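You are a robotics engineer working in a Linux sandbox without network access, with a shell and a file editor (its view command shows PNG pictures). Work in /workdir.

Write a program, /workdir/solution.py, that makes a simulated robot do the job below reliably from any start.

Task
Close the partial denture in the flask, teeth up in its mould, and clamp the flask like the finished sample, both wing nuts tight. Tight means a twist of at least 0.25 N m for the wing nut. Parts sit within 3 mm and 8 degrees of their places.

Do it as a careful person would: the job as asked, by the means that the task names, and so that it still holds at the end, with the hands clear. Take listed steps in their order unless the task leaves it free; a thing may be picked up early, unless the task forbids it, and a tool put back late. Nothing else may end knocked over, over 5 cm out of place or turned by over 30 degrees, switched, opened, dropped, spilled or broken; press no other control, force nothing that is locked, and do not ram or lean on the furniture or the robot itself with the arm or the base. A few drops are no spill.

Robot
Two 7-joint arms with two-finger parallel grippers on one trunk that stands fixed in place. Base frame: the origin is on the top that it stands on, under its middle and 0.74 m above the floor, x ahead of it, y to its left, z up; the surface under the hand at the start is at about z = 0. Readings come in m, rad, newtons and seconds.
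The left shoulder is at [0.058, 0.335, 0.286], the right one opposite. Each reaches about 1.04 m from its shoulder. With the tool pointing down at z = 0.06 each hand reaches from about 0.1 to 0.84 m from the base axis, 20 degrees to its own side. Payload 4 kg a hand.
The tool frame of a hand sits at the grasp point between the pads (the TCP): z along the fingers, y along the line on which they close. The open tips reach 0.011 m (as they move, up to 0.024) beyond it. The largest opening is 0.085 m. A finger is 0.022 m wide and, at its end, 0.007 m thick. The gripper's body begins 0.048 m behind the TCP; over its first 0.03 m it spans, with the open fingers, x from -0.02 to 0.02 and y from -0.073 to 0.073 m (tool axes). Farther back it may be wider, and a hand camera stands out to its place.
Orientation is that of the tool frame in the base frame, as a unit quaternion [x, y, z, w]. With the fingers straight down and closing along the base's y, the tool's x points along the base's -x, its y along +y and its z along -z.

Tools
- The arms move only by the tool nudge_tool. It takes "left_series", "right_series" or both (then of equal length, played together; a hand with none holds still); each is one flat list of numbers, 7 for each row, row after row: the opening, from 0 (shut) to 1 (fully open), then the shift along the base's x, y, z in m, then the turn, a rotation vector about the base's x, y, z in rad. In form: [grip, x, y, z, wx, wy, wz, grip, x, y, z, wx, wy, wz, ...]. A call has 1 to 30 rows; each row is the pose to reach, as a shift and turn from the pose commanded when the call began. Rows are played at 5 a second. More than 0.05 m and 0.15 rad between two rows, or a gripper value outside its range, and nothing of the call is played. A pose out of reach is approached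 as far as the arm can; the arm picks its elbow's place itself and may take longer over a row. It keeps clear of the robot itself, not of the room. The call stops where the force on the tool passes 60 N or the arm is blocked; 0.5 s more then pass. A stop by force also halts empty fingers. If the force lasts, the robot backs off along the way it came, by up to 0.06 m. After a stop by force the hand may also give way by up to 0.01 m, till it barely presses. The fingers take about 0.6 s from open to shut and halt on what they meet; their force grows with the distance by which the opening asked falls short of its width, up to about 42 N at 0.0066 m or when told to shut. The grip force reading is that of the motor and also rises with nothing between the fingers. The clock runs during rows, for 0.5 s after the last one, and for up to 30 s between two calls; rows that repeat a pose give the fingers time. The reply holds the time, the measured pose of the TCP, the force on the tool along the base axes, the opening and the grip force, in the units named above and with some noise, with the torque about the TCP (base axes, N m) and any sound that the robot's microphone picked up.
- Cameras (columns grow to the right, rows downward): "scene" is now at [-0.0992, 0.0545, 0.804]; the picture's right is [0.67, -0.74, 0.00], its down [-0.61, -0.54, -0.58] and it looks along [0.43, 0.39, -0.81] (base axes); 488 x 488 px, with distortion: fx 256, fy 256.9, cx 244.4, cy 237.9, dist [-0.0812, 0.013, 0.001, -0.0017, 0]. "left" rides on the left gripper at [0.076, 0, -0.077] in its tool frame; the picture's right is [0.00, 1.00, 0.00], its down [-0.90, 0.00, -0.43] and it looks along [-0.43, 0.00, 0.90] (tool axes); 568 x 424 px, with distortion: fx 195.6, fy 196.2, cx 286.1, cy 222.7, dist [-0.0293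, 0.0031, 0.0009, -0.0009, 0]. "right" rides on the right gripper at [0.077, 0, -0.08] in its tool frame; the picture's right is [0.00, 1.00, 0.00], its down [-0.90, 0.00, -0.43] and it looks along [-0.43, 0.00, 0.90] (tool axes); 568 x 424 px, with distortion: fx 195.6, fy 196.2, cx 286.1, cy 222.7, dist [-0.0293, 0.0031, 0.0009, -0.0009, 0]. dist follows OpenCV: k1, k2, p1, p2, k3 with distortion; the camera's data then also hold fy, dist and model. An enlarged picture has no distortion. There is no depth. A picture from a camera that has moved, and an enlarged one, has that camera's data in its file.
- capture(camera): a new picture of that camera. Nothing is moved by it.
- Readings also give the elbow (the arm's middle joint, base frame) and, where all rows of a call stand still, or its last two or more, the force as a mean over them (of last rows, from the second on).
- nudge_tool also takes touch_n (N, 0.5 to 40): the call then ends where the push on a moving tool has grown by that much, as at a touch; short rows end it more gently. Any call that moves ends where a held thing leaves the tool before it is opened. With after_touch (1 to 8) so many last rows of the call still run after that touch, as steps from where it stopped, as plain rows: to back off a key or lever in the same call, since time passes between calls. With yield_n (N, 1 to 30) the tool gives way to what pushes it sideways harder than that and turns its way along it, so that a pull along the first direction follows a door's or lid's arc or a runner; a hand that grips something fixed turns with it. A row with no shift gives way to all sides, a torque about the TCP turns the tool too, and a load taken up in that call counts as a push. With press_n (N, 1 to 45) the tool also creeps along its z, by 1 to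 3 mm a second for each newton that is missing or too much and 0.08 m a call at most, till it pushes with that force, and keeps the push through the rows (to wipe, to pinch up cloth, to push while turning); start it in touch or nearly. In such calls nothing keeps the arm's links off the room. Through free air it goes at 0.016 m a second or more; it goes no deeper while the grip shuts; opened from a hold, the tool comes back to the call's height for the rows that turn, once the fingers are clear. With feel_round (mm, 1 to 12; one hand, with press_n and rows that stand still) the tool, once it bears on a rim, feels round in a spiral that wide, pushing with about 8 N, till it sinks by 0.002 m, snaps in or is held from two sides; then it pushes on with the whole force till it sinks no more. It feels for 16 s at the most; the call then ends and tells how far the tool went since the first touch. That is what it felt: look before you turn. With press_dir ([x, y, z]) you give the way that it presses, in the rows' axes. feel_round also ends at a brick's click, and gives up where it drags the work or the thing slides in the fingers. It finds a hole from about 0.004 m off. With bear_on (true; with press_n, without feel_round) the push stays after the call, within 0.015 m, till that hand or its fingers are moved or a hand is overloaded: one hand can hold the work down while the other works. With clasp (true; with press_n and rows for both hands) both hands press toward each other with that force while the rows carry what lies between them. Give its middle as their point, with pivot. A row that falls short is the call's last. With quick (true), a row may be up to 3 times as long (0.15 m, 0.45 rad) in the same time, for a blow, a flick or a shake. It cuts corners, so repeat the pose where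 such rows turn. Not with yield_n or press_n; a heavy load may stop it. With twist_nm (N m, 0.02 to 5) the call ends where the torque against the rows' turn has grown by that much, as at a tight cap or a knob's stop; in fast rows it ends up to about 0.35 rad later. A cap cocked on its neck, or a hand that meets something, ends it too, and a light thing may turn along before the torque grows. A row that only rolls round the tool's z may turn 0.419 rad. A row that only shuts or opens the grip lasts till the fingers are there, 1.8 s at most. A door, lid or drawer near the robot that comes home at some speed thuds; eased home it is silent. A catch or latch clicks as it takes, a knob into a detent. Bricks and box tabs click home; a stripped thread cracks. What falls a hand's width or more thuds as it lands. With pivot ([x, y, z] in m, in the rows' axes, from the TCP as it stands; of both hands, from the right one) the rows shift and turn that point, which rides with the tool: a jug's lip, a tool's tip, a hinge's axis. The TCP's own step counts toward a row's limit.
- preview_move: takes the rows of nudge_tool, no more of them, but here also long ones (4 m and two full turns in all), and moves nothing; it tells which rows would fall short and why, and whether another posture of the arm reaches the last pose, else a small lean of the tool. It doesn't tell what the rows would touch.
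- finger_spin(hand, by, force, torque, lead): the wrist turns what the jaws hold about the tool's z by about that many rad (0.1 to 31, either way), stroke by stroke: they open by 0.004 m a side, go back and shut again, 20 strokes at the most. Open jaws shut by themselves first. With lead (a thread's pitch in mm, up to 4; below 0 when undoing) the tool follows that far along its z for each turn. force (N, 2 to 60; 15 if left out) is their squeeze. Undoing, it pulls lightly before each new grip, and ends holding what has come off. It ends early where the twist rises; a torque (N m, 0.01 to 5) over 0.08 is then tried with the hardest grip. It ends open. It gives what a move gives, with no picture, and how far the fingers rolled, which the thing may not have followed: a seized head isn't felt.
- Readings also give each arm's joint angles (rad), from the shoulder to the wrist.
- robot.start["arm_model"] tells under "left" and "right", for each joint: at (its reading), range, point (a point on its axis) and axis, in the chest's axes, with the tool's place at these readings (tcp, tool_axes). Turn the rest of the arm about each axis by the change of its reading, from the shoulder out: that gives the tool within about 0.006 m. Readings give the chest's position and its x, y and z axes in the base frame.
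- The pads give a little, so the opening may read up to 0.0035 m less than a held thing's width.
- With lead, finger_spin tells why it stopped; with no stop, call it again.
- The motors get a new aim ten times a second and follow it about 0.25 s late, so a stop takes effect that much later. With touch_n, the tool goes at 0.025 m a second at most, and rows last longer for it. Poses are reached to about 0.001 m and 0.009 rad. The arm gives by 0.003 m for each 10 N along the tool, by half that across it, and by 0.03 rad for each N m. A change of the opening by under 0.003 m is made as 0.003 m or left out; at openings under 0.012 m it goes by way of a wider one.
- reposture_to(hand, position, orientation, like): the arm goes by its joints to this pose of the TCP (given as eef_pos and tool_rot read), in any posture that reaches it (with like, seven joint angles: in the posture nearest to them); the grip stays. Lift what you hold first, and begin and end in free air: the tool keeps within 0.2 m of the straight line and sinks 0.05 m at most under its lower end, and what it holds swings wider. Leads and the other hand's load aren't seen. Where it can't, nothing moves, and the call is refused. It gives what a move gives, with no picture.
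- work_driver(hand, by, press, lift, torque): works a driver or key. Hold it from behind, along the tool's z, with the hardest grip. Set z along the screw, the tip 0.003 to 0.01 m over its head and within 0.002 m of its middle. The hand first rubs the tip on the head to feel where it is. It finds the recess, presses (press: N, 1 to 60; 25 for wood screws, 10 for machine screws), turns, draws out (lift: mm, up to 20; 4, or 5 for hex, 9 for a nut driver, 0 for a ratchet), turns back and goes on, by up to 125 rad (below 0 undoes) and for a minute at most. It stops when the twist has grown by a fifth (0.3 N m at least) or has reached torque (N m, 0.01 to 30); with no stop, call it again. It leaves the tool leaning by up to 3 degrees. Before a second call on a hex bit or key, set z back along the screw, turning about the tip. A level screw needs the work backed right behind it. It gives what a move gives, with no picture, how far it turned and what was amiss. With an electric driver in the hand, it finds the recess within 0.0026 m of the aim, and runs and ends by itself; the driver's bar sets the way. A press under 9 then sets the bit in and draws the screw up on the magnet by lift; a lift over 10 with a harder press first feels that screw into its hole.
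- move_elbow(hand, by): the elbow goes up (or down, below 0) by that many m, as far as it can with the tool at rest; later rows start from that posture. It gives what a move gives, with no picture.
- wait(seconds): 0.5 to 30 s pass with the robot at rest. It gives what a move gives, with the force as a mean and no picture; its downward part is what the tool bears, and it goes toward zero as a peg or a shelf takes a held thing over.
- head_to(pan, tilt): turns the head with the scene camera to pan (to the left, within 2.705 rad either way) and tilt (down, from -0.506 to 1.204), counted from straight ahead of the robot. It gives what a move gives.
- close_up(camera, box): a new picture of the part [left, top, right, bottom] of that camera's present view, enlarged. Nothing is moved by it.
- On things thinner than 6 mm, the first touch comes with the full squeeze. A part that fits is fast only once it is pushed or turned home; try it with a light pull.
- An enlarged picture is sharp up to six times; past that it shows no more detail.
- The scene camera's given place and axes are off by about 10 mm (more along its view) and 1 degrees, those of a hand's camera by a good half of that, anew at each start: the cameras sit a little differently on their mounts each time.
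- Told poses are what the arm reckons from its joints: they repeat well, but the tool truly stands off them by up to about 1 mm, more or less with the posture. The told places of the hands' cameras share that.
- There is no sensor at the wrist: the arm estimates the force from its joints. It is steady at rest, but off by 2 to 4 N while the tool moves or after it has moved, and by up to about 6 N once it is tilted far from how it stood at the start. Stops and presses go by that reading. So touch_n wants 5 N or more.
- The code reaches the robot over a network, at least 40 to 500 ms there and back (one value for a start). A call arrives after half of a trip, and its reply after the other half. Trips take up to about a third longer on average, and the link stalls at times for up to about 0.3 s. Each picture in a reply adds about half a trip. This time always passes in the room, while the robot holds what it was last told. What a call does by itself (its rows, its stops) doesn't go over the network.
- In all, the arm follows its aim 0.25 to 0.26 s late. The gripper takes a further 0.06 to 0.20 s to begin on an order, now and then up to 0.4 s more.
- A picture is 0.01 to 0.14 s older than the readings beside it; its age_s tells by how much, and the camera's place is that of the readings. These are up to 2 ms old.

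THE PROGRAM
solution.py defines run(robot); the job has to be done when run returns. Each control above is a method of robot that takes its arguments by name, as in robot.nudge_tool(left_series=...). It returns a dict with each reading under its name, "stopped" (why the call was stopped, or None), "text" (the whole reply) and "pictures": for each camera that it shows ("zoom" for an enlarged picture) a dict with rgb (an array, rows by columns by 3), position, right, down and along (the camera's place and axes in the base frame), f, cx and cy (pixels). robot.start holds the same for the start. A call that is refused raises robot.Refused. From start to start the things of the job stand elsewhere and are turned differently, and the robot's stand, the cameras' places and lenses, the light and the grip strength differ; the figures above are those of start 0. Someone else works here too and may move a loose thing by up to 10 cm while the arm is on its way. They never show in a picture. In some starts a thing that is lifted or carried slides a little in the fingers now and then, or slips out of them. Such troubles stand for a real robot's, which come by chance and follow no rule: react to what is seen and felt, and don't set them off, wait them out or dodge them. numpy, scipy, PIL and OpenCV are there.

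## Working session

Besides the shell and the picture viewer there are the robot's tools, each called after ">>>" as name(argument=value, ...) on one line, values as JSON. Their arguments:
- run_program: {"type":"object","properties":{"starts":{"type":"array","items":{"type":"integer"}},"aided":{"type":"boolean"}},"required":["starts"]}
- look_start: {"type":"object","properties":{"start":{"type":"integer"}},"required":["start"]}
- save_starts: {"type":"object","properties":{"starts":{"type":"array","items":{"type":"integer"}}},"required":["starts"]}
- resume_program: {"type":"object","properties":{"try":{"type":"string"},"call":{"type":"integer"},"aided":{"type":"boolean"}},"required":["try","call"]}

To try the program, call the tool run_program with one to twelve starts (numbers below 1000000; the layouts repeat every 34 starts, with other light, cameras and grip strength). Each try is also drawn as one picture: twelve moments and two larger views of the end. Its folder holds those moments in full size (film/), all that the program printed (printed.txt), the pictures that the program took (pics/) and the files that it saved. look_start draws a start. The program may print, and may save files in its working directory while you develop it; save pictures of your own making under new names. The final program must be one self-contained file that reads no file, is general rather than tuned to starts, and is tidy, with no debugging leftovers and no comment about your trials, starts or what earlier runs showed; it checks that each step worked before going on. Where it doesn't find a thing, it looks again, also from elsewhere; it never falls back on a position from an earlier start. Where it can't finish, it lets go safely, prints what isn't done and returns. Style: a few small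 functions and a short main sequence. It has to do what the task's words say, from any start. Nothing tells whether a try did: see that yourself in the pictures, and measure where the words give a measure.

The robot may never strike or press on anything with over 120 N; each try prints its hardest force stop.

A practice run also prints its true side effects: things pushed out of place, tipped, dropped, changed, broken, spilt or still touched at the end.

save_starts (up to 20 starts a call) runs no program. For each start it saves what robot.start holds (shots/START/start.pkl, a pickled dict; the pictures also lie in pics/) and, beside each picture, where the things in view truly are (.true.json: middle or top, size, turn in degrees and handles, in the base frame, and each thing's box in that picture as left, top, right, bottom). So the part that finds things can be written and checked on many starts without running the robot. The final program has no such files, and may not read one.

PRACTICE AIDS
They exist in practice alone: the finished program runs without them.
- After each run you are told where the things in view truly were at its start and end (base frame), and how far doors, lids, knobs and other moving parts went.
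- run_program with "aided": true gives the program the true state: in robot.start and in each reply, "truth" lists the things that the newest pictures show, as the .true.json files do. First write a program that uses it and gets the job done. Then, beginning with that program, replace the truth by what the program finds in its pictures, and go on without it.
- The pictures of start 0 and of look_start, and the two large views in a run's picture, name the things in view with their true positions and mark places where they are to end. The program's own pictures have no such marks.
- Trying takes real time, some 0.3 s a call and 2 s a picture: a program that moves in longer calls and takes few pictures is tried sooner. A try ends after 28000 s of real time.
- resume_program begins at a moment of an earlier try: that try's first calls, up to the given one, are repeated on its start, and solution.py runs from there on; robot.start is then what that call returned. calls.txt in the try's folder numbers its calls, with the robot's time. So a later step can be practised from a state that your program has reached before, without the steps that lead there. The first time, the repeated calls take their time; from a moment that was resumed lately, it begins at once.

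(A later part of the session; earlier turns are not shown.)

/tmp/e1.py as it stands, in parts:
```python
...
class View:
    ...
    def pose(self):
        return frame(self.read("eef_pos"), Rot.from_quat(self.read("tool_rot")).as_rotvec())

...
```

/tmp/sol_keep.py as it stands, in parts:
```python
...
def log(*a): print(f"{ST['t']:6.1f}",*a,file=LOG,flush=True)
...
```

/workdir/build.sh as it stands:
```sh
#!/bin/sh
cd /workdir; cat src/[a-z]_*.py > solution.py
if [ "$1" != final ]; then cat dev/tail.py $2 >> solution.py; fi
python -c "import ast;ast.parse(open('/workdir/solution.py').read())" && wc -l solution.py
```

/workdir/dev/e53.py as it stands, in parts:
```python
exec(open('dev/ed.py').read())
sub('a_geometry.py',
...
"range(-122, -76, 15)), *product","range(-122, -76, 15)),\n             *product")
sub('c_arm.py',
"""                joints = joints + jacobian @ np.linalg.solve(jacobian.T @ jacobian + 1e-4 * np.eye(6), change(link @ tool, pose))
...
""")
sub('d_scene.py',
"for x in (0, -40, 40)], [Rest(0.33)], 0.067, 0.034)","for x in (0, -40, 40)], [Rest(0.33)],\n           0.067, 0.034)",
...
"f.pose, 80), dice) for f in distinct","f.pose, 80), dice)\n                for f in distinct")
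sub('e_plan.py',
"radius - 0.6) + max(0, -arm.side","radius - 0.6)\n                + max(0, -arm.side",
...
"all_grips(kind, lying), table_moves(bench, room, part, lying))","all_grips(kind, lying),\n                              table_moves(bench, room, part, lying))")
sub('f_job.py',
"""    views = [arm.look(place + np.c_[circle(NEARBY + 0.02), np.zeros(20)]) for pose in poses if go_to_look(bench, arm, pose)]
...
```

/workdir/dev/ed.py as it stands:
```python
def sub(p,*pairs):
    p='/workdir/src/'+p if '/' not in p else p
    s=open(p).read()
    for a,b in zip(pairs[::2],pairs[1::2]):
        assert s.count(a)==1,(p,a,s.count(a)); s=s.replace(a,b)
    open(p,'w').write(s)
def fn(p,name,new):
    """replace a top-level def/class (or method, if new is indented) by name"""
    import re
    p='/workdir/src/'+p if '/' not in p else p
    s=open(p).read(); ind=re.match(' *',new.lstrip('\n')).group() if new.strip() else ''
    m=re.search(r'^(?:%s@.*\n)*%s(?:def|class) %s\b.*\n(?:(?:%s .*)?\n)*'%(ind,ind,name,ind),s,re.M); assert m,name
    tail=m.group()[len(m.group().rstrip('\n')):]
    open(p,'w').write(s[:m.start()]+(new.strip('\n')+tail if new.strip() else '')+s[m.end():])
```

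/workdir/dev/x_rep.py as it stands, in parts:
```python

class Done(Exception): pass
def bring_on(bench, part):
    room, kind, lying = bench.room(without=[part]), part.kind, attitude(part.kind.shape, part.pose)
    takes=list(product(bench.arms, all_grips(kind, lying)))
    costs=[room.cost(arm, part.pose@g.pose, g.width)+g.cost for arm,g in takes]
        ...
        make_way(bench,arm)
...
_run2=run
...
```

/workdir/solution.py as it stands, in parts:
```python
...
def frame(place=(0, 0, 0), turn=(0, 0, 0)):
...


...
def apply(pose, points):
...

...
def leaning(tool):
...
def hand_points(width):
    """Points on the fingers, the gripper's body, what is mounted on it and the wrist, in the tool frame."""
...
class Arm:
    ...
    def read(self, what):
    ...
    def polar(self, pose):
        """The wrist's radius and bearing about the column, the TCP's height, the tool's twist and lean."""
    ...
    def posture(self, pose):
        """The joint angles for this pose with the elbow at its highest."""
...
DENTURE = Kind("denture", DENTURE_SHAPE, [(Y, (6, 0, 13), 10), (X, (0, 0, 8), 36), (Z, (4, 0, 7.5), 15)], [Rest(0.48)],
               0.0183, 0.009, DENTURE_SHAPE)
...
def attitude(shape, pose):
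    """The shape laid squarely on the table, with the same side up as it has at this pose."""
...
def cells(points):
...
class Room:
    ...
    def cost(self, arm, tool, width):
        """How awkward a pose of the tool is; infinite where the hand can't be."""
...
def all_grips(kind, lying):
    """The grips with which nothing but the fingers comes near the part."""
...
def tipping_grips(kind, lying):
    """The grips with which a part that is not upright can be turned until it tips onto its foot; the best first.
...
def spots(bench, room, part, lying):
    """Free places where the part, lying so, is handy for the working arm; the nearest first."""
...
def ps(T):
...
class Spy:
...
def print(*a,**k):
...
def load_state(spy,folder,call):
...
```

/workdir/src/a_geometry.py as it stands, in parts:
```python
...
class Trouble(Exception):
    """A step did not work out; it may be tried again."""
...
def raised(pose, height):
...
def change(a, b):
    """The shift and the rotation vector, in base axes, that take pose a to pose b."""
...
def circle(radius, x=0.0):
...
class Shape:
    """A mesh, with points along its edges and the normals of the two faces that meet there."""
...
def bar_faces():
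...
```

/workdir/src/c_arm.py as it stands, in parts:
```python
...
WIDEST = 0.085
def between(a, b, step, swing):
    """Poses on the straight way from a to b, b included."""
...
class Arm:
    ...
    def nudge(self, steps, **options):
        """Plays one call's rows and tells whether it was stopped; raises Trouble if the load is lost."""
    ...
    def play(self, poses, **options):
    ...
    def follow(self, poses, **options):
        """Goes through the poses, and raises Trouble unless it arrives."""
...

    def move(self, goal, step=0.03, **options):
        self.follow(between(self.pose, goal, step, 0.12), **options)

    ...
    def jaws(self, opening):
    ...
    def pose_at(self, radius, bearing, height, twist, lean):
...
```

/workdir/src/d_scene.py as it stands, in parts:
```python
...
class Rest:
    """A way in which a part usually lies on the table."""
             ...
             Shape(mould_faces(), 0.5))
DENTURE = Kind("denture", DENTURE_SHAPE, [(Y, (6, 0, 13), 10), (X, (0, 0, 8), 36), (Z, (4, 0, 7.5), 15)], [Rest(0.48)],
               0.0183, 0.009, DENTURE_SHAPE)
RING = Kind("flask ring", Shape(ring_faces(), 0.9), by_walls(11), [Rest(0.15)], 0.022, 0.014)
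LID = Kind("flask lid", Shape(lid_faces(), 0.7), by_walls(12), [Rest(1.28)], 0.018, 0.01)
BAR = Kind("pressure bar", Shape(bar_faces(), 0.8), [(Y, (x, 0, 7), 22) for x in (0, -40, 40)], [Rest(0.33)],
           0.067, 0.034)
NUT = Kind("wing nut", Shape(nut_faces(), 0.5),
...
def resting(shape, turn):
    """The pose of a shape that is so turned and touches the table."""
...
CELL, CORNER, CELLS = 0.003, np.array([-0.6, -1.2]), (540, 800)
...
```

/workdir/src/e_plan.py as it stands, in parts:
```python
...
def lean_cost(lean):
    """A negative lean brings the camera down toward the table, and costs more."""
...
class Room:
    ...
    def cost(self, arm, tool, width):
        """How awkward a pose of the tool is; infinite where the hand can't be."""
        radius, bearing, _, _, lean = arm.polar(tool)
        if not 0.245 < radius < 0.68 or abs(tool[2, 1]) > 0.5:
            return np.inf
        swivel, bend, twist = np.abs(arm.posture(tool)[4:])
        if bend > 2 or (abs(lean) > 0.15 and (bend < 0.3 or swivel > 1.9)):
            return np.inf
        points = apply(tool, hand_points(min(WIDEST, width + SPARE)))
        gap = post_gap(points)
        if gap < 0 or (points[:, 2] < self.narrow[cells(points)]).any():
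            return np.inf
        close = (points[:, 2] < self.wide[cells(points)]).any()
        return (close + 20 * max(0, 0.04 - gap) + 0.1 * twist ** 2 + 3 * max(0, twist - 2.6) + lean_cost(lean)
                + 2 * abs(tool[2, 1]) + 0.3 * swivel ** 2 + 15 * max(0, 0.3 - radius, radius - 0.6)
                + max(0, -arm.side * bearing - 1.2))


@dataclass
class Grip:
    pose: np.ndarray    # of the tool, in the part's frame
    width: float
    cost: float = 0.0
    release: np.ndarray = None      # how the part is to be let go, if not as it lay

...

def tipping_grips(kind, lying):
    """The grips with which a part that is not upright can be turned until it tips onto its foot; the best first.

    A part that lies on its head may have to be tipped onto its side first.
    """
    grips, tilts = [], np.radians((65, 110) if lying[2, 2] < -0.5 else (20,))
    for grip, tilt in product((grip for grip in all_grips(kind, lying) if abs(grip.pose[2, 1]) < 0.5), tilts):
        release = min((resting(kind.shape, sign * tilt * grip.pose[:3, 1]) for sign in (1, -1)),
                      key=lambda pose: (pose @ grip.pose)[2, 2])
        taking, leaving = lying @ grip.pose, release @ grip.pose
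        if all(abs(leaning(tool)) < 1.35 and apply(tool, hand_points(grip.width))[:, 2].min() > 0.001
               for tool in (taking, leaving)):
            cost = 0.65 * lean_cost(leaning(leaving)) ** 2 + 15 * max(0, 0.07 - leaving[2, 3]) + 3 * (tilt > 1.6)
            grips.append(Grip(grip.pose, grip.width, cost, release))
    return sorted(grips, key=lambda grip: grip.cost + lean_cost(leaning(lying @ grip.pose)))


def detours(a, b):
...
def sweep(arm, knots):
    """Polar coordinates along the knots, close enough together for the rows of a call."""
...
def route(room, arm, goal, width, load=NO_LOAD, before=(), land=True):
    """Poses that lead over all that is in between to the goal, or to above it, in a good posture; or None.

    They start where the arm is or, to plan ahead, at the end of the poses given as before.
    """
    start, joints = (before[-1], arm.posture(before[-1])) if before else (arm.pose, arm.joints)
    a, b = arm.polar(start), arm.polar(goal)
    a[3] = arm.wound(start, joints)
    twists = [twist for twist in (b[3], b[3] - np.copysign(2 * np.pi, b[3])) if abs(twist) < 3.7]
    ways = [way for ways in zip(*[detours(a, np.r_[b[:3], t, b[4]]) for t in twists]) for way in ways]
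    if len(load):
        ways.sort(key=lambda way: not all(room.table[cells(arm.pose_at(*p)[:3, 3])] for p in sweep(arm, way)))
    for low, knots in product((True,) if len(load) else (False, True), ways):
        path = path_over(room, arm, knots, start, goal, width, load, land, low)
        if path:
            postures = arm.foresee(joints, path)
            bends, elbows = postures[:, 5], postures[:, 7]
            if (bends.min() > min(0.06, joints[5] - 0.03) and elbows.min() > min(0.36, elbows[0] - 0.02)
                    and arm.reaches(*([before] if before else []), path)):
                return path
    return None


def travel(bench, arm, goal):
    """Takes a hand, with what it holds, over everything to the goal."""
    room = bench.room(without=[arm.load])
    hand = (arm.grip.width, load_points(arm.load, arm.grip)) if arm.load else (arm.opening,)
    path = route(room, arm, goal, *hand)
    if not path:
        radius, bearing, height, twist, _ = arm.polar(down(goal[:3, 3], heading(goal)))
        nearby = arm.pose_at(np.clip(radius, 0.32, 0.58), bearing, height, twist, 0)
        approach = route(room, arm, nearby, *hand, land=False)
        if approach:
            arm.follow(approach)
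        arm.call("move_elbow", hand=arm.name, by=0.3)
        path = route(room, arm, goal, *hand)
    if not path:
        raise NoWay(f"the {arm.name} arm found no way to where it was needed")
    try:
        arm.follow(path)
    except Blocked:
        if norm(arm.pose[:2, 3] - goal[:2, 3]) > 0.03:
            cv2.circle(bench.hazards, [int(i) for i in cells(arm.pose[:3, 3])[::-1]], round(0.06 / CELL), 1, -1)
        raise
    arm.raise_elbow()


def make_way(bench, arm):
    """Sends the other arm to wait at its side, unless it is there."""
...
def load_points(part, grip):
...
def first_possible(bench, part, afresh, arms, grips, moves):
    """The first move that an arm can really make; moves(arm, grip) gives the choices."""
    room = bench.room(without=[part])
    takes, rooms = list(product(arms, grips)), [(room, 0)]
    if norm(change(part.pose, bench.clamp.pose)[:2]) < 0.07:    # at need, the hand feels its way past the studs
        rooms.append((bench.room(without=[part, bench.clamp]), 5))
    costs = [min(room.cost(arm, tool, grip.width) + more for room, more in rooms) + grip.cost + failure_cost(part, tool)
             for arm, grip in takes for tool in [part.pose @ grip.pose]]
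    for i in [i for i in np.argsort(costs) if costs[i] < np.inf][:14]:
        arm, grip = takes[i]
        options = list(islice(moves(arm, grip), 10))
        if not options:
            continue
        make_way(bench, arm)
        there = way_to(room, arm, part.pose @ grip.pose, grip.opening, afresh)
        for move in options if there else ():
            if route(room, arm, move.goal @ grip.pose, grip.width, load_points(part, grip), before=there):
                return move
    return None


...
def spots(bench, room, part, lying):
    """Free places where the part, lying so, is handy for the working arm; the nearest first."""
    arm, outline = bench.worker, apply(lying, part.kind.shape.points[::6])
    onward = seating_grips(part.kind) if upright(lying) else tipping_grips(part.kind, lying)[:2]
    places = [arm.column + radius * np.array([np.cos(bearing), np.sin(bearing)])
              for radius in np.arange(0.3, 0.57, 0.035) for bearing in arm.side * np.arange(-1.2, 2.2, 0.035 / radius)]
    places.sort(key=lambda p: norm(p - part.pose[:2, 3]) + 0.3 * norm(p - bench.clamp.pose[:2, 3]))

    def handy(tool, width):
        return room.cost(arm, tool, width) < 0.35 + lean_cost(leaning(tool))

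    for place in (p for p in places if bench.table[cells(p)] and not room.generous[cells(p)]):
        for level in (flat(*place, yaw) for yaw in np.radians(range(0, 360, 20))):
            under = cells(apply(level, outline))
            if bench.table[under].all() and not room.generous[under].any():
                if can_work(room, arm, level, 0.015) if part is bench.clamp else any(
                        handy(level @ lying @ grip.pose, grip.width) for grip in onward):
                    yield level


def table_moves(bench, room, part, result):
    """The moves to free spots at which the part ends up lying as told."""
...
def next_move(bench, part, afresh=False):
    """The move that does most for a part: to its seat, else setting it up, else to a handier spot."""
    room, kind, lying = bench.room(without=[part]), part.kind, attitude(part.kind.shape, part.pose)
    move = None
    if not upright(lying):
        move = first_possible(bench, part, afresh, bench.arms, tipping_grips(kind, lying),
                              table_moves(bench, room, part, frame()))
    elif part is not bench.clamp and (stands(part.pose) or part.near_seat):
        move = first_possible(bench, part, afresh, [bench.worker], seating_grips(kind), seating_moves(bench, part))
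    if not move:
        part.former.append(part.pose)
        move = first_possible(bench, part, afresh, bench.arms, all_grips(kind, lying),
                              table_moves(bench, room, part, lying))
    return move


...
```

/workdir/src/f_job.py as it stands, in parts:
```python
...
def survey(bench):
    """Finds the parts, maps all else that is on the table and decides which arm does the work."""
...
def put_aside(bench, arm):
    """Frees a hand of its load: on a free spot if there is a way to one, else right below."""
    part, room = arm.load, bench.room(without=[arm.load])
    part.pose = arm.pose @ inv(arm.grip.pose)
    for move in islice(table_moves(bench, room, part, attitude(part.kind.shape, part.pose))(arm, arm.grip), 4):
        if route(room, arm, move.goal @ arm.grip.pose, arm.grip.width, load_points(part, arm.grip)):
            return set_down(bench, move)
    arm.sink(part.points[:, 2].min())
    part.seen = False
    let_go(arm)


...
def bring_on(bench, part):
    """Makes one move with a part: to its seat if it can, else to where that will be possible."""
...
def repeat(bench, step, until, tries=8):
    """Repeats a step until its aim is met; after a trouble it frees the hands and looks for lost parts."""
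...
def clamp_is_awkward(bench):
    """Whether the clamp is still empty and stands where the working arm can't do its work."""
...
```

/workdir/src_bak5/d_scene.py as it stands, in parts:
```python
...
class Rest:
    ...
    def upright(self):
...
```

```bash
cd /workdir && head -c 1500 dev/t12.py; echo; cat > dev/t33.py <<'E'
import sys,os
os.chdir('/tmp'); exec(open('/workdir/solution.py').read())
class R:
    class Refused(Exception): pass
    start={}
    def preview_move(s,**k): return {'text':'every row is in reach'}
spy=Spy(R()); b=load_state(spy,'/workdir/runs/'+sys.argv[1],int(sys.argv[2]))
part=next(p for p in b.parts if not p.seated and p is not b.clamp)
room,kind=b.room(without=[part]),part.kind; lying=attitude(kind.shape,part.pose)
print(kind.name,ps(part.pose),ps(lying),b.worker.name)
def show(gs):
    for arm,g in product(b.arms,gs):
        tool=part.pose@g.pose; q=arm.polar(tool); c=room.cost(arm,tool,g.width); P=apply(tool,hand_points(g.opening)); d=P[:,2]-room.narrow[cells(P)]
        if .245<q[0]<.68: print(' ',arm.name,f'w{g.width*1e3:.0f} r{q[0]:.2f} tw{np.degrees(q[3]):.0f} lean{np.degrees(q[4]):.0f} cost {c:.2f}+{g.cost:.2f} clear {d.min()*1e3:.1f} at',P[d.argmin()]*1e3,np.degrees(arm.posture(tool)[4:]))
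print('tipping'); show(tipping_grips(kind,lying)); print('all'); show([g for g in all_grips(kind,lying) if abs(leaning(lying@g.pose))<.4])
print('spots',len(list(islice(spots(b,room,part,lying),1500))),len(list(islice(spots(b,room,part,frame()),1500))))
E
python dev/t33.py 046_start108 142; python dev/t33.py 046_start115 154
```

```text
# offline planning on the true layouts with a kinematic stand-in for the robot
exec(open('/workdir/dev/t7.py').read().split("if __name__")[0].replace("make_way=lambda *a:None; ","").replace("; Arm.reaches=lambda s,*p:True",""))
exec(open('/workdir/dev/x_rep.py').read().split('def run')[0])
class Fake:
    class Refused(Exception): pass
    def __init__(s,k): s.start=pickle.load(open(f'/workdir/shots/{k}/start.pkl','rb')); s.r={k:v for k,v in s.start.items() if k.startswith(('left_','right_'))}; s.prev=0; s.low=1
    def arm(s,k): n=next(x for x in k if x.endswith('_series')); a=Arm(s,n[:-7]); a.note(s.r); return a,np.array(k[n]).reshape(-1,7)
    def go(s,a,rows):
        P=[]; last=np.zeros(6)
        for r in rows[:,1:]:
            n=int(max(norm(r[:3]-last[:3])/.05,norm(r[3:]-last[3:])/.3))+1; p0=changed(a.pose,last)
            P+=between(p0,changed(a.pose,r),.05,.2); last=r
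        F=a.foresee(a.joints,P); R=a.model['range']; ok=((F[:,:7]>=R[:,0]-.03)&(F[:,:7]<=R[:,1]+.03)).all()
        return P[-1],F,ok
    def put(s,a,T,q,e):
        n=a.name; s.r=dict(s.r); s.r[n+'_eef_pos']=T[:3,3]; s.r[n+'_tool_rot']=Rot.from_matrix(T[:3,:3]).as_quat(); s.r[n+'_joint angles']=q
        b=-a.side*q[0]; s.r[n+'_elbow']=np.r_[a.column+.421*np.sin(q[1])*np.array([np.cos(b),np.sin(b)]),e]
    def nudge_tool(s,**k):
        a,rows=s.arm(k); T,F,ok=s.go(a,rows); s.low=min(s.low,F[:,7].min())
        if not ok: print('   limit!',np.degrees(F[-1,:7]).round())
        s.put(a,T,F[-1,:7],F[-
denture [506.7 516.2 7.4 | 145.9 0.0 90.0] [0.0 0.0 7.4 | 0.0 0.0 90.0] left
tipping
all
  left w36 r0.49 tw-147 lean-0 cost 1.66+0.00 clear 4.1 at [494.7 541.2   4.1] [  0.   37.7 147.2]
  left w36 r0.40 tw-139 lean-20 cost inf+0.00 clear -30.3 at [425.2 425.3  63.3] [57.8 15.5 83.6]
  left w36 r0.56 tw-152 lean15 cost 2.42+0.00 clear 3.6 at [493.5 539.5   3.6] [ -8.1  60.  156.7]
  left w36 r0.49 tw33 lean-0 cost 1.03+0.00 clear 4.1 at [527.7 504.4   4.1] [ -0.   37.7 -32.8]
  left w36 r0.59 tw27 lean-20 cost 1.37+0.00 clear 3.6 at [532.8 512.    3.6] [ -9.7  67.5 -21.8]
  left w36 r0.42 tw39 lean15 cost 1.49+0.00 clear 3.6 at [528.9 506.1   3.6] [ 31.2  18.3 -67.8]
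  left w15 r0.49 tw122 lean-0 cost 1.46+0.40 clear 2.0 at [434.2 548.   95.6] [  -0.    37.6 -122.4]
  left w15 r0.44 tw110 lean-20 cost 1.67+0.40 clear 2.5 at [512.9 537.4   2.5] [-42.7  28.3 -72.1]
  left w15 r0.54 tw130 lean15 cost 0.87+0.40 clear 2.5 at [518.1 533.8   2.5] [  14.3   53.6 -139.5]
  left w15 r0.49 tw-58 lean-0 cost 0.10+0.40 clear 3.0 at [495.1 516.8   3. ] [ 0.  37.6 57.6]
  left w15 r0.56 tw-48 lean-20 cost 0.42+0.40 clear 2.5 at [502.3 511.9   2.5] [17.1 59.5 37.2]
  left w15 r0.45 tw-67 lean15 cost 1.61+0.40 clear 2.5 at [497.  515.5   2.5] [-30.   28.4  92.9]
spots 0 1500
denture [261.2 -624.0 7.4 | -4.3 0.0 90.0] [0.0 0.0 7.4 | 0.0 0.0 90.0] right
tipping
  right w36 r0.61 tw159 lean60 cost 3.93+0.68 clear 2.8 at [ 284.3 -637.3    2.8] [-18.7  98.8 165.9]
all
  right w36 r0.36 tw142 lean-0 cost 0.62+0.00 clear 4.1 at [ 284.1 -639.8    4.1] [  0.   21.5 142.1]
  right w36 r0.28 tw128 lean-20 cost inf+0.00 clear 3.6 at [ 284.8 -630.7    3.6] [109.8  16.6  19.4]
  right w36 r0.43 tw149 lean15 cost 1.53+0.00 clear 3.6 at [ 284.3 -637.7    3.6] [-11.4  42.2 158.4]
  right w36 r0.36 tw-38 lean-0 cost 0.04+0.00 clear 4.1 at [ 237.2 -624.2    4.1] [ -0.   21.5 -37.9]
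  right w36 r0.45 tw-29 lean-20 cost 1.38+0.00 clear 3.6 at [ 236.5 -633.3    3.6] [-12.8  49.  -19.3]
  right w36 r0.30 tw-48 lean15 cost inf+0.00 clear 3.6 at [ 237.  -626.3    3.6] [  84.4   11.1 -131. ]
  right w15 r0.36 tw52 lean-0 cost 0.08+0.40 clear 3.0 at [ 257.7 -644.8    3. ] [ 0.  22.  51.6]
  right w15 r0.44 tw40 lean-20 cost 0.40+0.40 clear 2.5 at [ 266.4 -645.4    2.5] [17.9 46.1 25.9]
  right w15 r0.32 tw63 lean15 cost inf+0.40 clear 2.5 at [ 260.1 -645.     2.5] [-61.7  15.2 123.5]
  right w15 r0.36 tw-128 lean-0 cost 0.50+0.40 clear 3.0 at [ 271.7 -618.8    3. ] [  -0.    22.  -128.4]
  right w15 r0.31 tw-112 lean-20 cost 0.98+0.40 clear 2.5 at [ 262.9 -618.1    2.5] [-80.6  18.7 -33.2]
  right w15 r0.42 tw-137 lean15 cost 1.06+0.40 clear 2.5 at [ 269.3 -618.6    2.5] [  15.8   39.9 -150.7]
spots 0 586
```

```bash
cd /workdir && cat > dev/t34.py <<'E'
import sys,os
os.chdir('/tmp'); exec(open('/workdir/solution.py').read())
class R:
    class Refused(Exception): pass
    start={}
spy=Spy(R()); b=load_state(spy,'/workdir/runs/'+sys.argv[1],int(sys.argv[2]))
for part in [b.clamp]+b.flask+b.nuts[:1]:
    if len(sys.argv)>3 and sys.argv[3] not in part.kind.name: continue
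    room,kind=b.room(without=[part]),part.kind
    for nm,turn in (('side+',(1,0,0)),('side-',(-1,0,0)),('end+',(0,1,0)),('end-',(0,-1,0)),('head',(2,0,0))):
        if nm[-1]=='-' and kind is not DENTURE: continue
        lying=attitude(kind.shape,frame(turn=np.array(turn)*np.pi/2)); G=tipping_grips(kind,lying)
        n=len(list(islice(spots(b,room,part,lying),60)))
        print(f'{kind.name[-7:]:8}{nm:6}spots {n:3} grips {len(G):2}:',' '.join(f'w{g.width*1e3:.0f}({np.degrees(leaning(lying@g.pose)):.0f}>{np.degrees(leaning(g.release@g.pose)):.0f} {g.cost:.1f})' for g in G[:6]))
E
python dev/t34.py 046_start108 142
```

```text
clamp   side+ spots  60 grips 16: w8(-20>50 0.5) w8(-20>50 0.5) w8(-0>70 1.0) w8(-0>70 1.0) w8(45>-25 0.2) w8(45>-25 0.2)
clamp   end+  spots  60 grips  0: 
clamp   head  spots  60 grips 20: w80(-40>75 1.1) w80(-40>75 1.1) w80(-20>50 3.5) w80(-20>50 3.5) w80(-20>50 3.5) w80(-20>50 3.5)
sk half side+ spots  60 grips 16: w78(-20>50 1.1) w78(-20>50 1.2) w78(-20>50 1.2) w78(-0>70 1.6) w78(45>-25 0.8) w78(60>-10 0.6)
sk half end+  spots  60 grips 14: w56(-20>50 0.9) w56(45>-25 0.6) w56(-20>50 1.1) w56(-0>70 1.4) w56(60>-10 0.4) w56(45>-25 0.7)
sk half head  spots  60 grips 74: w56(-40>75 1.2) w56(-40>75 1.2) w78(-40>75 1.5) w78(-40>75 1.5) w56(-40>75 1.5) w56(-40>75 1.5)
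denture side+ spots   0 grips  1: w36(60>-10 0.7)
denture side- spots   0 grips  1: w36(60>-10 0.7)
denture end+  spots  60 grips  5: w10(-20>50 1.1) w10(45>-25 0.8) w10(60>-10 0.6) w10(-40>30 0.8) w10(30>-40 1.8)
denture end-  spots  60 grips  6: w10(-20>50 1.1) w10(45>-25 0.7) w10(60>-10 0.5) w10(-0>70 1.6) w10(-40>30 0.7) w10(30>-40 1.8)
denture head  spots  60 grips 11: w10(-20>50 4.0) w10(45>-25 3.7) w10(60>-10 3.5) w10(-20>50 4.2) w10(-0>70 4.6) w10(45>-25 3.9)
sk ring side+ spots  60 grips 16: w78(-20>50 1.1) w78(-20>50 1.2) w78(-20>50 1.2) w78(-0>70 1.6) w78(45>-25 0.8) w78(60>-10 0.6)
sk ring end+  spots  60 grips 15: w56(-20>50 0.9) w56(45>-25 0.6) w56(-20>50 1.1) w56(-0>70 1.4) w56(60>-10 0.4) w56(45>-25 0.8)
sk ring head  spots  60 grips 74: w56(-40>75 1.2) w56(-40>75 1.2) w56(-40>75 1.5) w56(-40>75 1.5) w78(-40>75 1.6) w78(-40>75 1.6)
ask lid side+ spots  60 grips 16: w78(-20>50 1.1) w78(-20>50 1.2) w78(-20>50 1.2) w78(-0>70 1.6) w78(45>-25 0.8) w78(60>-10 0.6)
ask lid end+  spots  60 grips 15: w56(-20>50 1.0) w56(45>-25 0.7) w56(-20>50 1.1) w56(-0>70 1.5) w56(60>-10 0.4) w56(45>-25 0.8)
ask lid head  spots  60 grips 76: w56(-40>75 1.3) w56(-40>75 1.3) w56(-40>75 1.6) w56(-40>75 1.6) w78(-40>75 1.6) w78(-40>75 1.6)
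ure bar side+ spots   0 grips  0: 
ure bar end+  spots  60 grips 12: w22(-20>50 0.7) w22(45>-25 0.4) w22(60>-10 0.2) w22(-0>70 1.3) w22(45>-25 0.6) w22(60>-10 0.4)
ure bar head  spots  60 grips 46: w22(-40>75 1.1) w22(-40>75 1.1) w22(-40>75 1.2) w22(-40>75 1.2) w22(-20>50 3.5) w22(-20>50 3.5)
ing nut side+ spots  60 grips  5: w40(-20>50 1.1) w40(45>-25 0.8) w40(60>-10 0.6) w40(-40>30 0.8) w40(30>-40 1.9)
ing nut end+  spots  60 grips  5: w17(-20>50 1.2) w17(45>-25 0.9) w17(60>-10 0.7) w17(-40>30 0.8) w17(30>-40 1.9)
ing nut head  spots  60 grips 12: w17(-20>50 4.1) w17(-20>50 4.1) w17(45>-25 3.7) w17(45>-25 3.7) w17(60>-10 3.5) w17(60>-10 3.5)
```

```bash
cd /workdir && cat > dev/e54.py <<'E'
exec(open('dev/ed.py').read())
sub('d_scene.py','(X, (0, 0, 8), 36), (Z, (4, 0, 7.5), 15)], [Rest(0.48)],\n               0.0183','(X, (0, 0, 10), 36), (Z, (4, 0, 7.5), 15)],\n               [Rest(0.48)], 0.0183')
fn('e_plan.py','tipping_grips','''
def tipping_grips(kind, lying):
    """The grips with which a part that is not upright can be turned until it tips onto its foot; the best first.

    A part that lies on its head may have to be tipped onto its side first.
    """
    grips, tilts = [], np.radians((65, 110) if lying[2, 2] < -0.5 else (20,))
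    for grip, tilt in product((grip for grip in all_grips(kind, lying) if abs(grip.pose[2, 1]) < 0.5), tilts):
        release = min((resting(kind.shape, sign * tilt * grip.pose[:3, 1]) for sign in (1, -1)),
                      key=lambda pose: (pose @ grip.pose)[2, 2])
        taking, leaving, hand = lying @ grip.pose, release @ grip.pose, hand_points(grip.opening)
        lift = max(0, 0.0015 - apply(leaving, hand)[:, 2].min())
        if lift < 0.003 and abs(leaning(leaving)) < 1.35 and apply(taking, hand)[:, 2].min() > 0.001:
            cost = 0.65 * lean_cost(leaning(leaving)) ** 2 + 15 * max(0, 0.07 - leaving[2, 3]) + 3 * (tilt > 1.6)
            grips.append(Grip(grip.pose, grip.width, cost + 100 * lift, raised(release, lift)))
    return sorted(grips, key=lambda grip: grip.cost + lean_cost(leaning(lying @ grip.pose)))
''')
sub('e_plan.py','''                + max(0, -arm.side * bearing - 1.2))
''','''                + max(0, -arm.side * bearing - 1.2))

    def handy(self, arm, pose, grip, allowance):
        """Whether a part at this pose can be taken with this grip without much awkwardness."""
        return self.cost(arm, pose @ grip.pose, grip.width) < allowance + lean_cost(leaning(pose @ grip.pose))

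    def over_table(self, poses):
        return all(self.table[cells(pose[:3, 3])] for pose in poses)
''',
'''not all(room.table[cells(arm.pose_at(*p)[:3, 3])] for p in sweep(arm, way)))''','''not room.over_table(arm.pose_at(*p) for p in sweep(arm, way)))''',
'''
    def handy(tool, width):
        return room.cost(arm, tool, width) < 0.35 + lean_cost(leaning(tool))

''','',
'''handy(level @ lying @ grip.pose, grip.width) for grip in onward''','''room.handy(arm, level @ lying, grip, 0.35) for grip in onward''',
'''            if route(room, arm, move.goal @ grip.pose, grip.width, load_points(part, grip), before=there):
''','''            onward = route(room, arm, move.goal @ grip.pose, grip.width, load_points(part, grip), before=there)
            if onward and (afresh or room.over_table(onward)):
''',
'''        move = first_possible(bench, part, afresh, bench.arms, tipping_grips(kind, lying),
                              table_moves(bench, room, part, frame()))
''','''        urgent = afresh or (part.former and not upright(part.former[-1]))
        grips = [grip for grip in tipping_grips(kind, lying)
                 if urgent or any(room.handy(arm, part.pose, grip, 1.3) for arm in bench.arms)]
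        move = first_possible(bench, part, afresh, bench.arms, grips, table_moves(bench, room, part, frame()))
''',
'''    try:
        arm.follow(path)
    except Blocked:
        if norm(arm.pose[:2, 3] - goal[:2, 3]) > 0.03:
            cv2.circle(bench.hazards, [int(i) for i in cells(arm.pose[:3, 3])[::-1]], round(0.06 / CELL), 1, -1)
        raise
''','''    try:
        arm.follow(path)
    except Trouble as trouble:
        if isinstance(trouble, Blocked) and norm(arm.pose[:2, 3] - goal[:2, 3]) > 0.03:
            cv2.circle(bench.hazards, [int(i) for i in cells(arm.pose[:3, 3])[::-1]], round(0.06 / CELL), 1, -1)
        if arm.load:
            arm.retrace(path)
        raise
''')
sub('c_arm.py','''    def move(self, goal, step=0.03, **options):
''','''    def retrace(self, poses):
        """Goes back to the first of the poses, from wherever it got stuck among them."""
        back = poses[np.argmin([norm(change(self.pose, pose) * np.repeat((3, 1), 3)) for pose in poses])::-1]
        self.play(between(self.pose, back[0], 0.02, 0.1) + back)

    def move(self, goal, step=0.03, **options):
''')
sub('f_job.py','''        if route(room, arm, move.goal @ arm.grip.pose, arm.grip.width, load_points(part, arm.grip)):
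''','''        path = route(room, arm, move.goal @ arm.grip.pose, arm.grip.width, load_points(part, arm.grip))
        if path and room.over_table(path):
''')
E
python dev/e54.py; ./build.sh dev; python dev/t34.py 046_start108 142 | cut -c1-150; python dev/t33.py 046_start108 142 | grep -A8 tipping | cut -c1-120; python dev/t34.py 046_start115 154 denture
```

```text
2005 solution.py
clamp   side+ spots  60 grips 16: w8(-20>50 0.5) w8(-20>50 0.5) w8(-0>70 1.0) w8(-0>70 1.0) w8(45>-25 0.2) w8(45>-25 0.2)
clamp   end+  spots  60 grips  0: 
clamp   head  spots  60 grips 20: w80(-40>75 1.1) w80(-40>75 1.1) w80(-20>50 3.5) w80(-20>50 3.5) w80(-20>50 3.5) w80(-20>50 3.5)
sk half side+ spots  60 grips 16: w78(-20>50 1.1) w78(-20>50 1.2) w78(-20>50 1.2) w78(-0>70 1.6) w78(45>-25 0.8) w78(60>-10 0.6)
sk half end+  spots  60 grips 14: w56(-20>50 0.9) w56(45>-25 0.6) w56(-20>50 1.1) w56(-0>70 1.4) w56(60>-10 0.4) w56(45>-25 0.7)
sk half head  spots  60 grips 76: w56(-40>75 1.2) w56(-40>75 1.2) w78(-40>75 1.5) w78(-40>75 1.5) w56(-40>75 1.5) w56(-40>75 1.5)
denture side+ spots  60 grips  5: w36(-20>50 1.2) w36(45>-25 0.9) w36(60>-10 0.7) w36(-40>30 0.8) w36(30>-40 1.9)
denture side- spots  60 grips  5: w36(-20>50 1.2) w36(45>-25 0.9) w36(60>-10 0.7) w36(-40>30 0.8) w36(30>-40 1.9)
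denture end+  spots  60 grips  5: w10(-20>50 1.1) w10(45>-25 0.8) w10(60>-10 0.6) w10(-40>30 0.8) w10(30>-40 1.8)
denture end-  spots  60 grips  6: w10(-20>50 1.1) w10(45>-25 0.7) w10(60>-10 0.5) w10(-0>70 1.6) w10(-40>30 0.7) w10(30>-40 1.8)
denture head  spots  60 grips 19: w10(-20>50 4.0) w10(45>-25 3.7) w10(60>-10 3.5) w10(-20>50 4.2) w10(-0>70 4.6) w10(45>-25 3.9)
sk ring side+ spots  60 grips 16: w78(-20>50 1.1) w78(-20>50 1.2) w78(-20>50 1.2) w78(-0>70 1.6) w78(45>-25 0.8) w78(60>-10 0.6)
sk ring end+  spots  60 grips 15: w56(-20>50 0.9) w56(45>-25 0.6) w56(-20>50 1.1) w56(-0>70 1.4) w56(60>-10 0.4) w56(45>-25 0.8)
sk ring head  spots  60 grips 78: w56(-40>75 1.2) w56(-40>75 1.2) w56(-40>75 1.5) w56(-40>75 1.5) w78(-40>75 1.6) w78(-40>75 1.6)
ask lid side+ spots  60 grips 16: w78(-20>50 1.1) w78(-20>50 1.2) w78(-20>50 1.2) w78(-0>70 1.6) w78(45>-25 0.8) w78(60>-10 0.6)
ask lid end+  spots  60 grips 16: w56(-20>50 1.0) w56(45>-25 0.7) w56(-20>50 1.1) w56(-0>70 1.5) w56(60>-10 0.4) w56(45>-25 0.8)
ask lid head  spots  60 grips 80: w56(-40>75 1.3) w56(-40>75 1.3) w56(-40>75 1.6) w56(-40>75 1.6) w78(-40>75 1.7) w78(-40>75 1.7)
ure bar side+ spots   0 grips  0: 
ure bar end+  spots  60 grips 12: w22(-20>50 0.7) w22(45>-25 0.4) w22(60>-10 0.2) w22(-0>70 1.3) w22(45>-25 0.6) w22(60>-10 0.4)
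ure bar head  spots  60 grips 46: w22(-40>75 1.1) w22(-40>75 1.1) w22(-40>75 1.2) w22(-40>75 1.2) w22(-20>50 3.5) w22(-20>50 3.5)
ing nut side+ spots  60 grips  5: w40(-20>50 1.1) w40(45>-25 0.8) w40(60>-10 0.6) w40(-40>30 0.8) w40(30>-40 1.9)
ing nut end+  spots  60 grips  5: w17(-20>50 1.2) w17(45>-25 0.9) w17(60>-10 0.7) w17(-40>30 0.8) w17(30>-40 1.9)
ing nut head  spots  60 grips 22: w17(-20>50 4.1) w17(-20>50 4.1) w17(45>-25 3.7) w17(45>-25 3.7) w17(60>-10 3.5) w17(60>-10 3.5)
tipping
  left w36 r0.59 tw27 lean-20 cost 1.37+1.21 clear 3.6 at [533.9 513.6   3.6] [ -9.6  67.7 -21.8]
  left w36 r0.68 tw23 lean-40 cost 3.56+0.84 clear 3.3 at [532.1 510.9   3.3] [-14.8  98.5 -20.3]
  left w36 r0.63 tw-155 lean30 cost 3.40+1.91 clear 3.5 at [493.3 539.2   3.5] [-12.2  82.8 159.8]
all
  left w36 r0.49 tw-147 lean-0 cost 1.66+0.00 clear 4.1 at [495.8 542.9   4.1] [  0.   38.  147.4]
  left w36 r0.40 tw-139 lean-20 cost inf+0.00 clear -30.3 at [426.3 427.   63.3] [57.3 15.5 84.3]
  left w36 r0.56 tw-152 lean15 cost 2.43+0.00 clear 3.6 at [494.6 541.2   3.6] [ -8.1  60.3 156.8]
  left w36 r0.49 tw33 lean-0 cost 1.03+0.00 clear 4.1 at [528.8 506.    4.1] [ -0.   38.  -32.6]
denture side+ spots  60 grips  5: w36(-20>50 1.2) w36(45>-25 0.9) w36(60>-10 0.7) w36(-40>30 0.8) w36(30>-40 1.9)
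denture side- spots  60 grips  5: w36(-20>50 1.2) w36(45>-25 0.9) w36(60>-10 0.7) w36(-40>30 0.8) w36(30>-40 1.9)
denture end+  spots  60 grips  5: w10(-20>50 1.1) w10(45>-25 0.8) w10(60>-10 0.6) w10(-40>30 0.8) w10(30>-40 1.8)
denture end-  spots  60 grips  6: w10(-20>50 1.1) w10(45>-25 0.7) w10(60>-10 0.5) w10(-0>70 1.6) w10(-40>30 0.7) w10(30>-40 1.8)
denture head  spots  60 grips 19: w10(-20>50 4.0) w10(45>-25 3.7) w10(60>-10 3.5) w10(-20>50 4.2) w10(-0>70 4.6) w10(45>-25 3.9)
```

```bash
cd /workdir && cat > dev/e55.py <<'E'
exec(open('dev/ed.py').read())
sub('d_scene.py','''[(Y, (x, 0, 7), 22) for x in (0, -40, 40)], [Rest(0.33)],
           0.067, 0.034)''','''
           [(Y, (x, 0, 7), 22) for x in (0, -40, 40)] + [(Z, (x, y, 5), 10) for x in (0, -30, 30) for y in (-6, 6)],
           [Rest(0.33)], 0.067, 0.034)''','Shape(bar_faces(), 0.8), \n','Shape(bar_faces(), 0.8),\n')
sub('e_plan.py','''    grips, tilts = [], np.radians((65, 110)''','''    if kind is BAR and abs(lying[2, 1]) > 0.5:      # on its long edge, it topples once it is let go a little aslant
        aslant = resting(kind.shape, (1.07 * lying[2, 1], 0, 0))
        grips = [Grip(grip.pose, grip.width, grip.cost, aslant) for grip in all_grips(kind, lying)]
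        return [grip for grip in grips if apply(aslant @ grip.pose, hand_points(grip.opening))[:, 2].min() > 0.001]
    grips, tilts = [], np.radians((65, 110)''')
E
python dev/e55.py; cat > dev/x_drop.py <<'E'

DICE=np.random.default_rng(int(os.getcwd().split('start')[-1])); DROPS={}
_travel2=travel
def travel(bench,arm,goal):
    part=arm.load
    if part and part is not bench.clamp and DROPS.get(id(part),0)<1+(part.kind in (DENTURE,)) and DICE.random()<.8:
        path=route(bench.room(without=[part]),arm,goal,arm.grip.width,load_points(part,arm.grip))
        if path:
            DROPS[id(part)]=DROPS.get(id(part),0)+1
            k=DICE.integers(2,len(path)+1); arm.play(path[:k]); log('DROP',part.kind.name,k,len(path),ps(arm.pose@inv(arm.grip.pose)))
            arm.opening=min(WIDEST,arm.grip.width+.008); arm.load=None
            part.pose,part.seen=arm.pose@inv(arm.grip.pose),False
            arm.nudge([change(arm.pose,p) for p in (path+path[-1:]*3)[k:k+2]]); arm.jaws(arm.opening)
            raise Trouble(f'the {part.kind.name} was dropped for a test')
    return _travel2(bench,arm,goal)
def do_job(bench):
    repeat(bench, lambda: survey(bench), lambda: bench.worker, tries=3)
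    for part in bench.flask:
        repeat(bench, lambda: bring_on(bench, bench.clamp if clamp_is_awkward(bench) else part), lambda: part.seated)
    for nut in bench.nuts[:1]:
        repeat(bench, lambda: bring_on(bench, nut), lambda: nut.seated)
E
./build.sh dev dev/x_drop.py; python dev/t34.py 046_start108 142 bar
```

```text
2031 solution.py
Traceback (most recent call last):
  File "/workdir/dev/t34.py", line 2, in <module>
    os.chdir('/tmp'); exec(open('/workdir/solution.py').read())
                      ~~~~^^^^^^^^^^^^^^^^^^^^^^^^^^^^^^^^^^^^^
  File "<string>", line 2012, in <module>
ValueError: invalid literal for int() with base 10: '/tmp'
```

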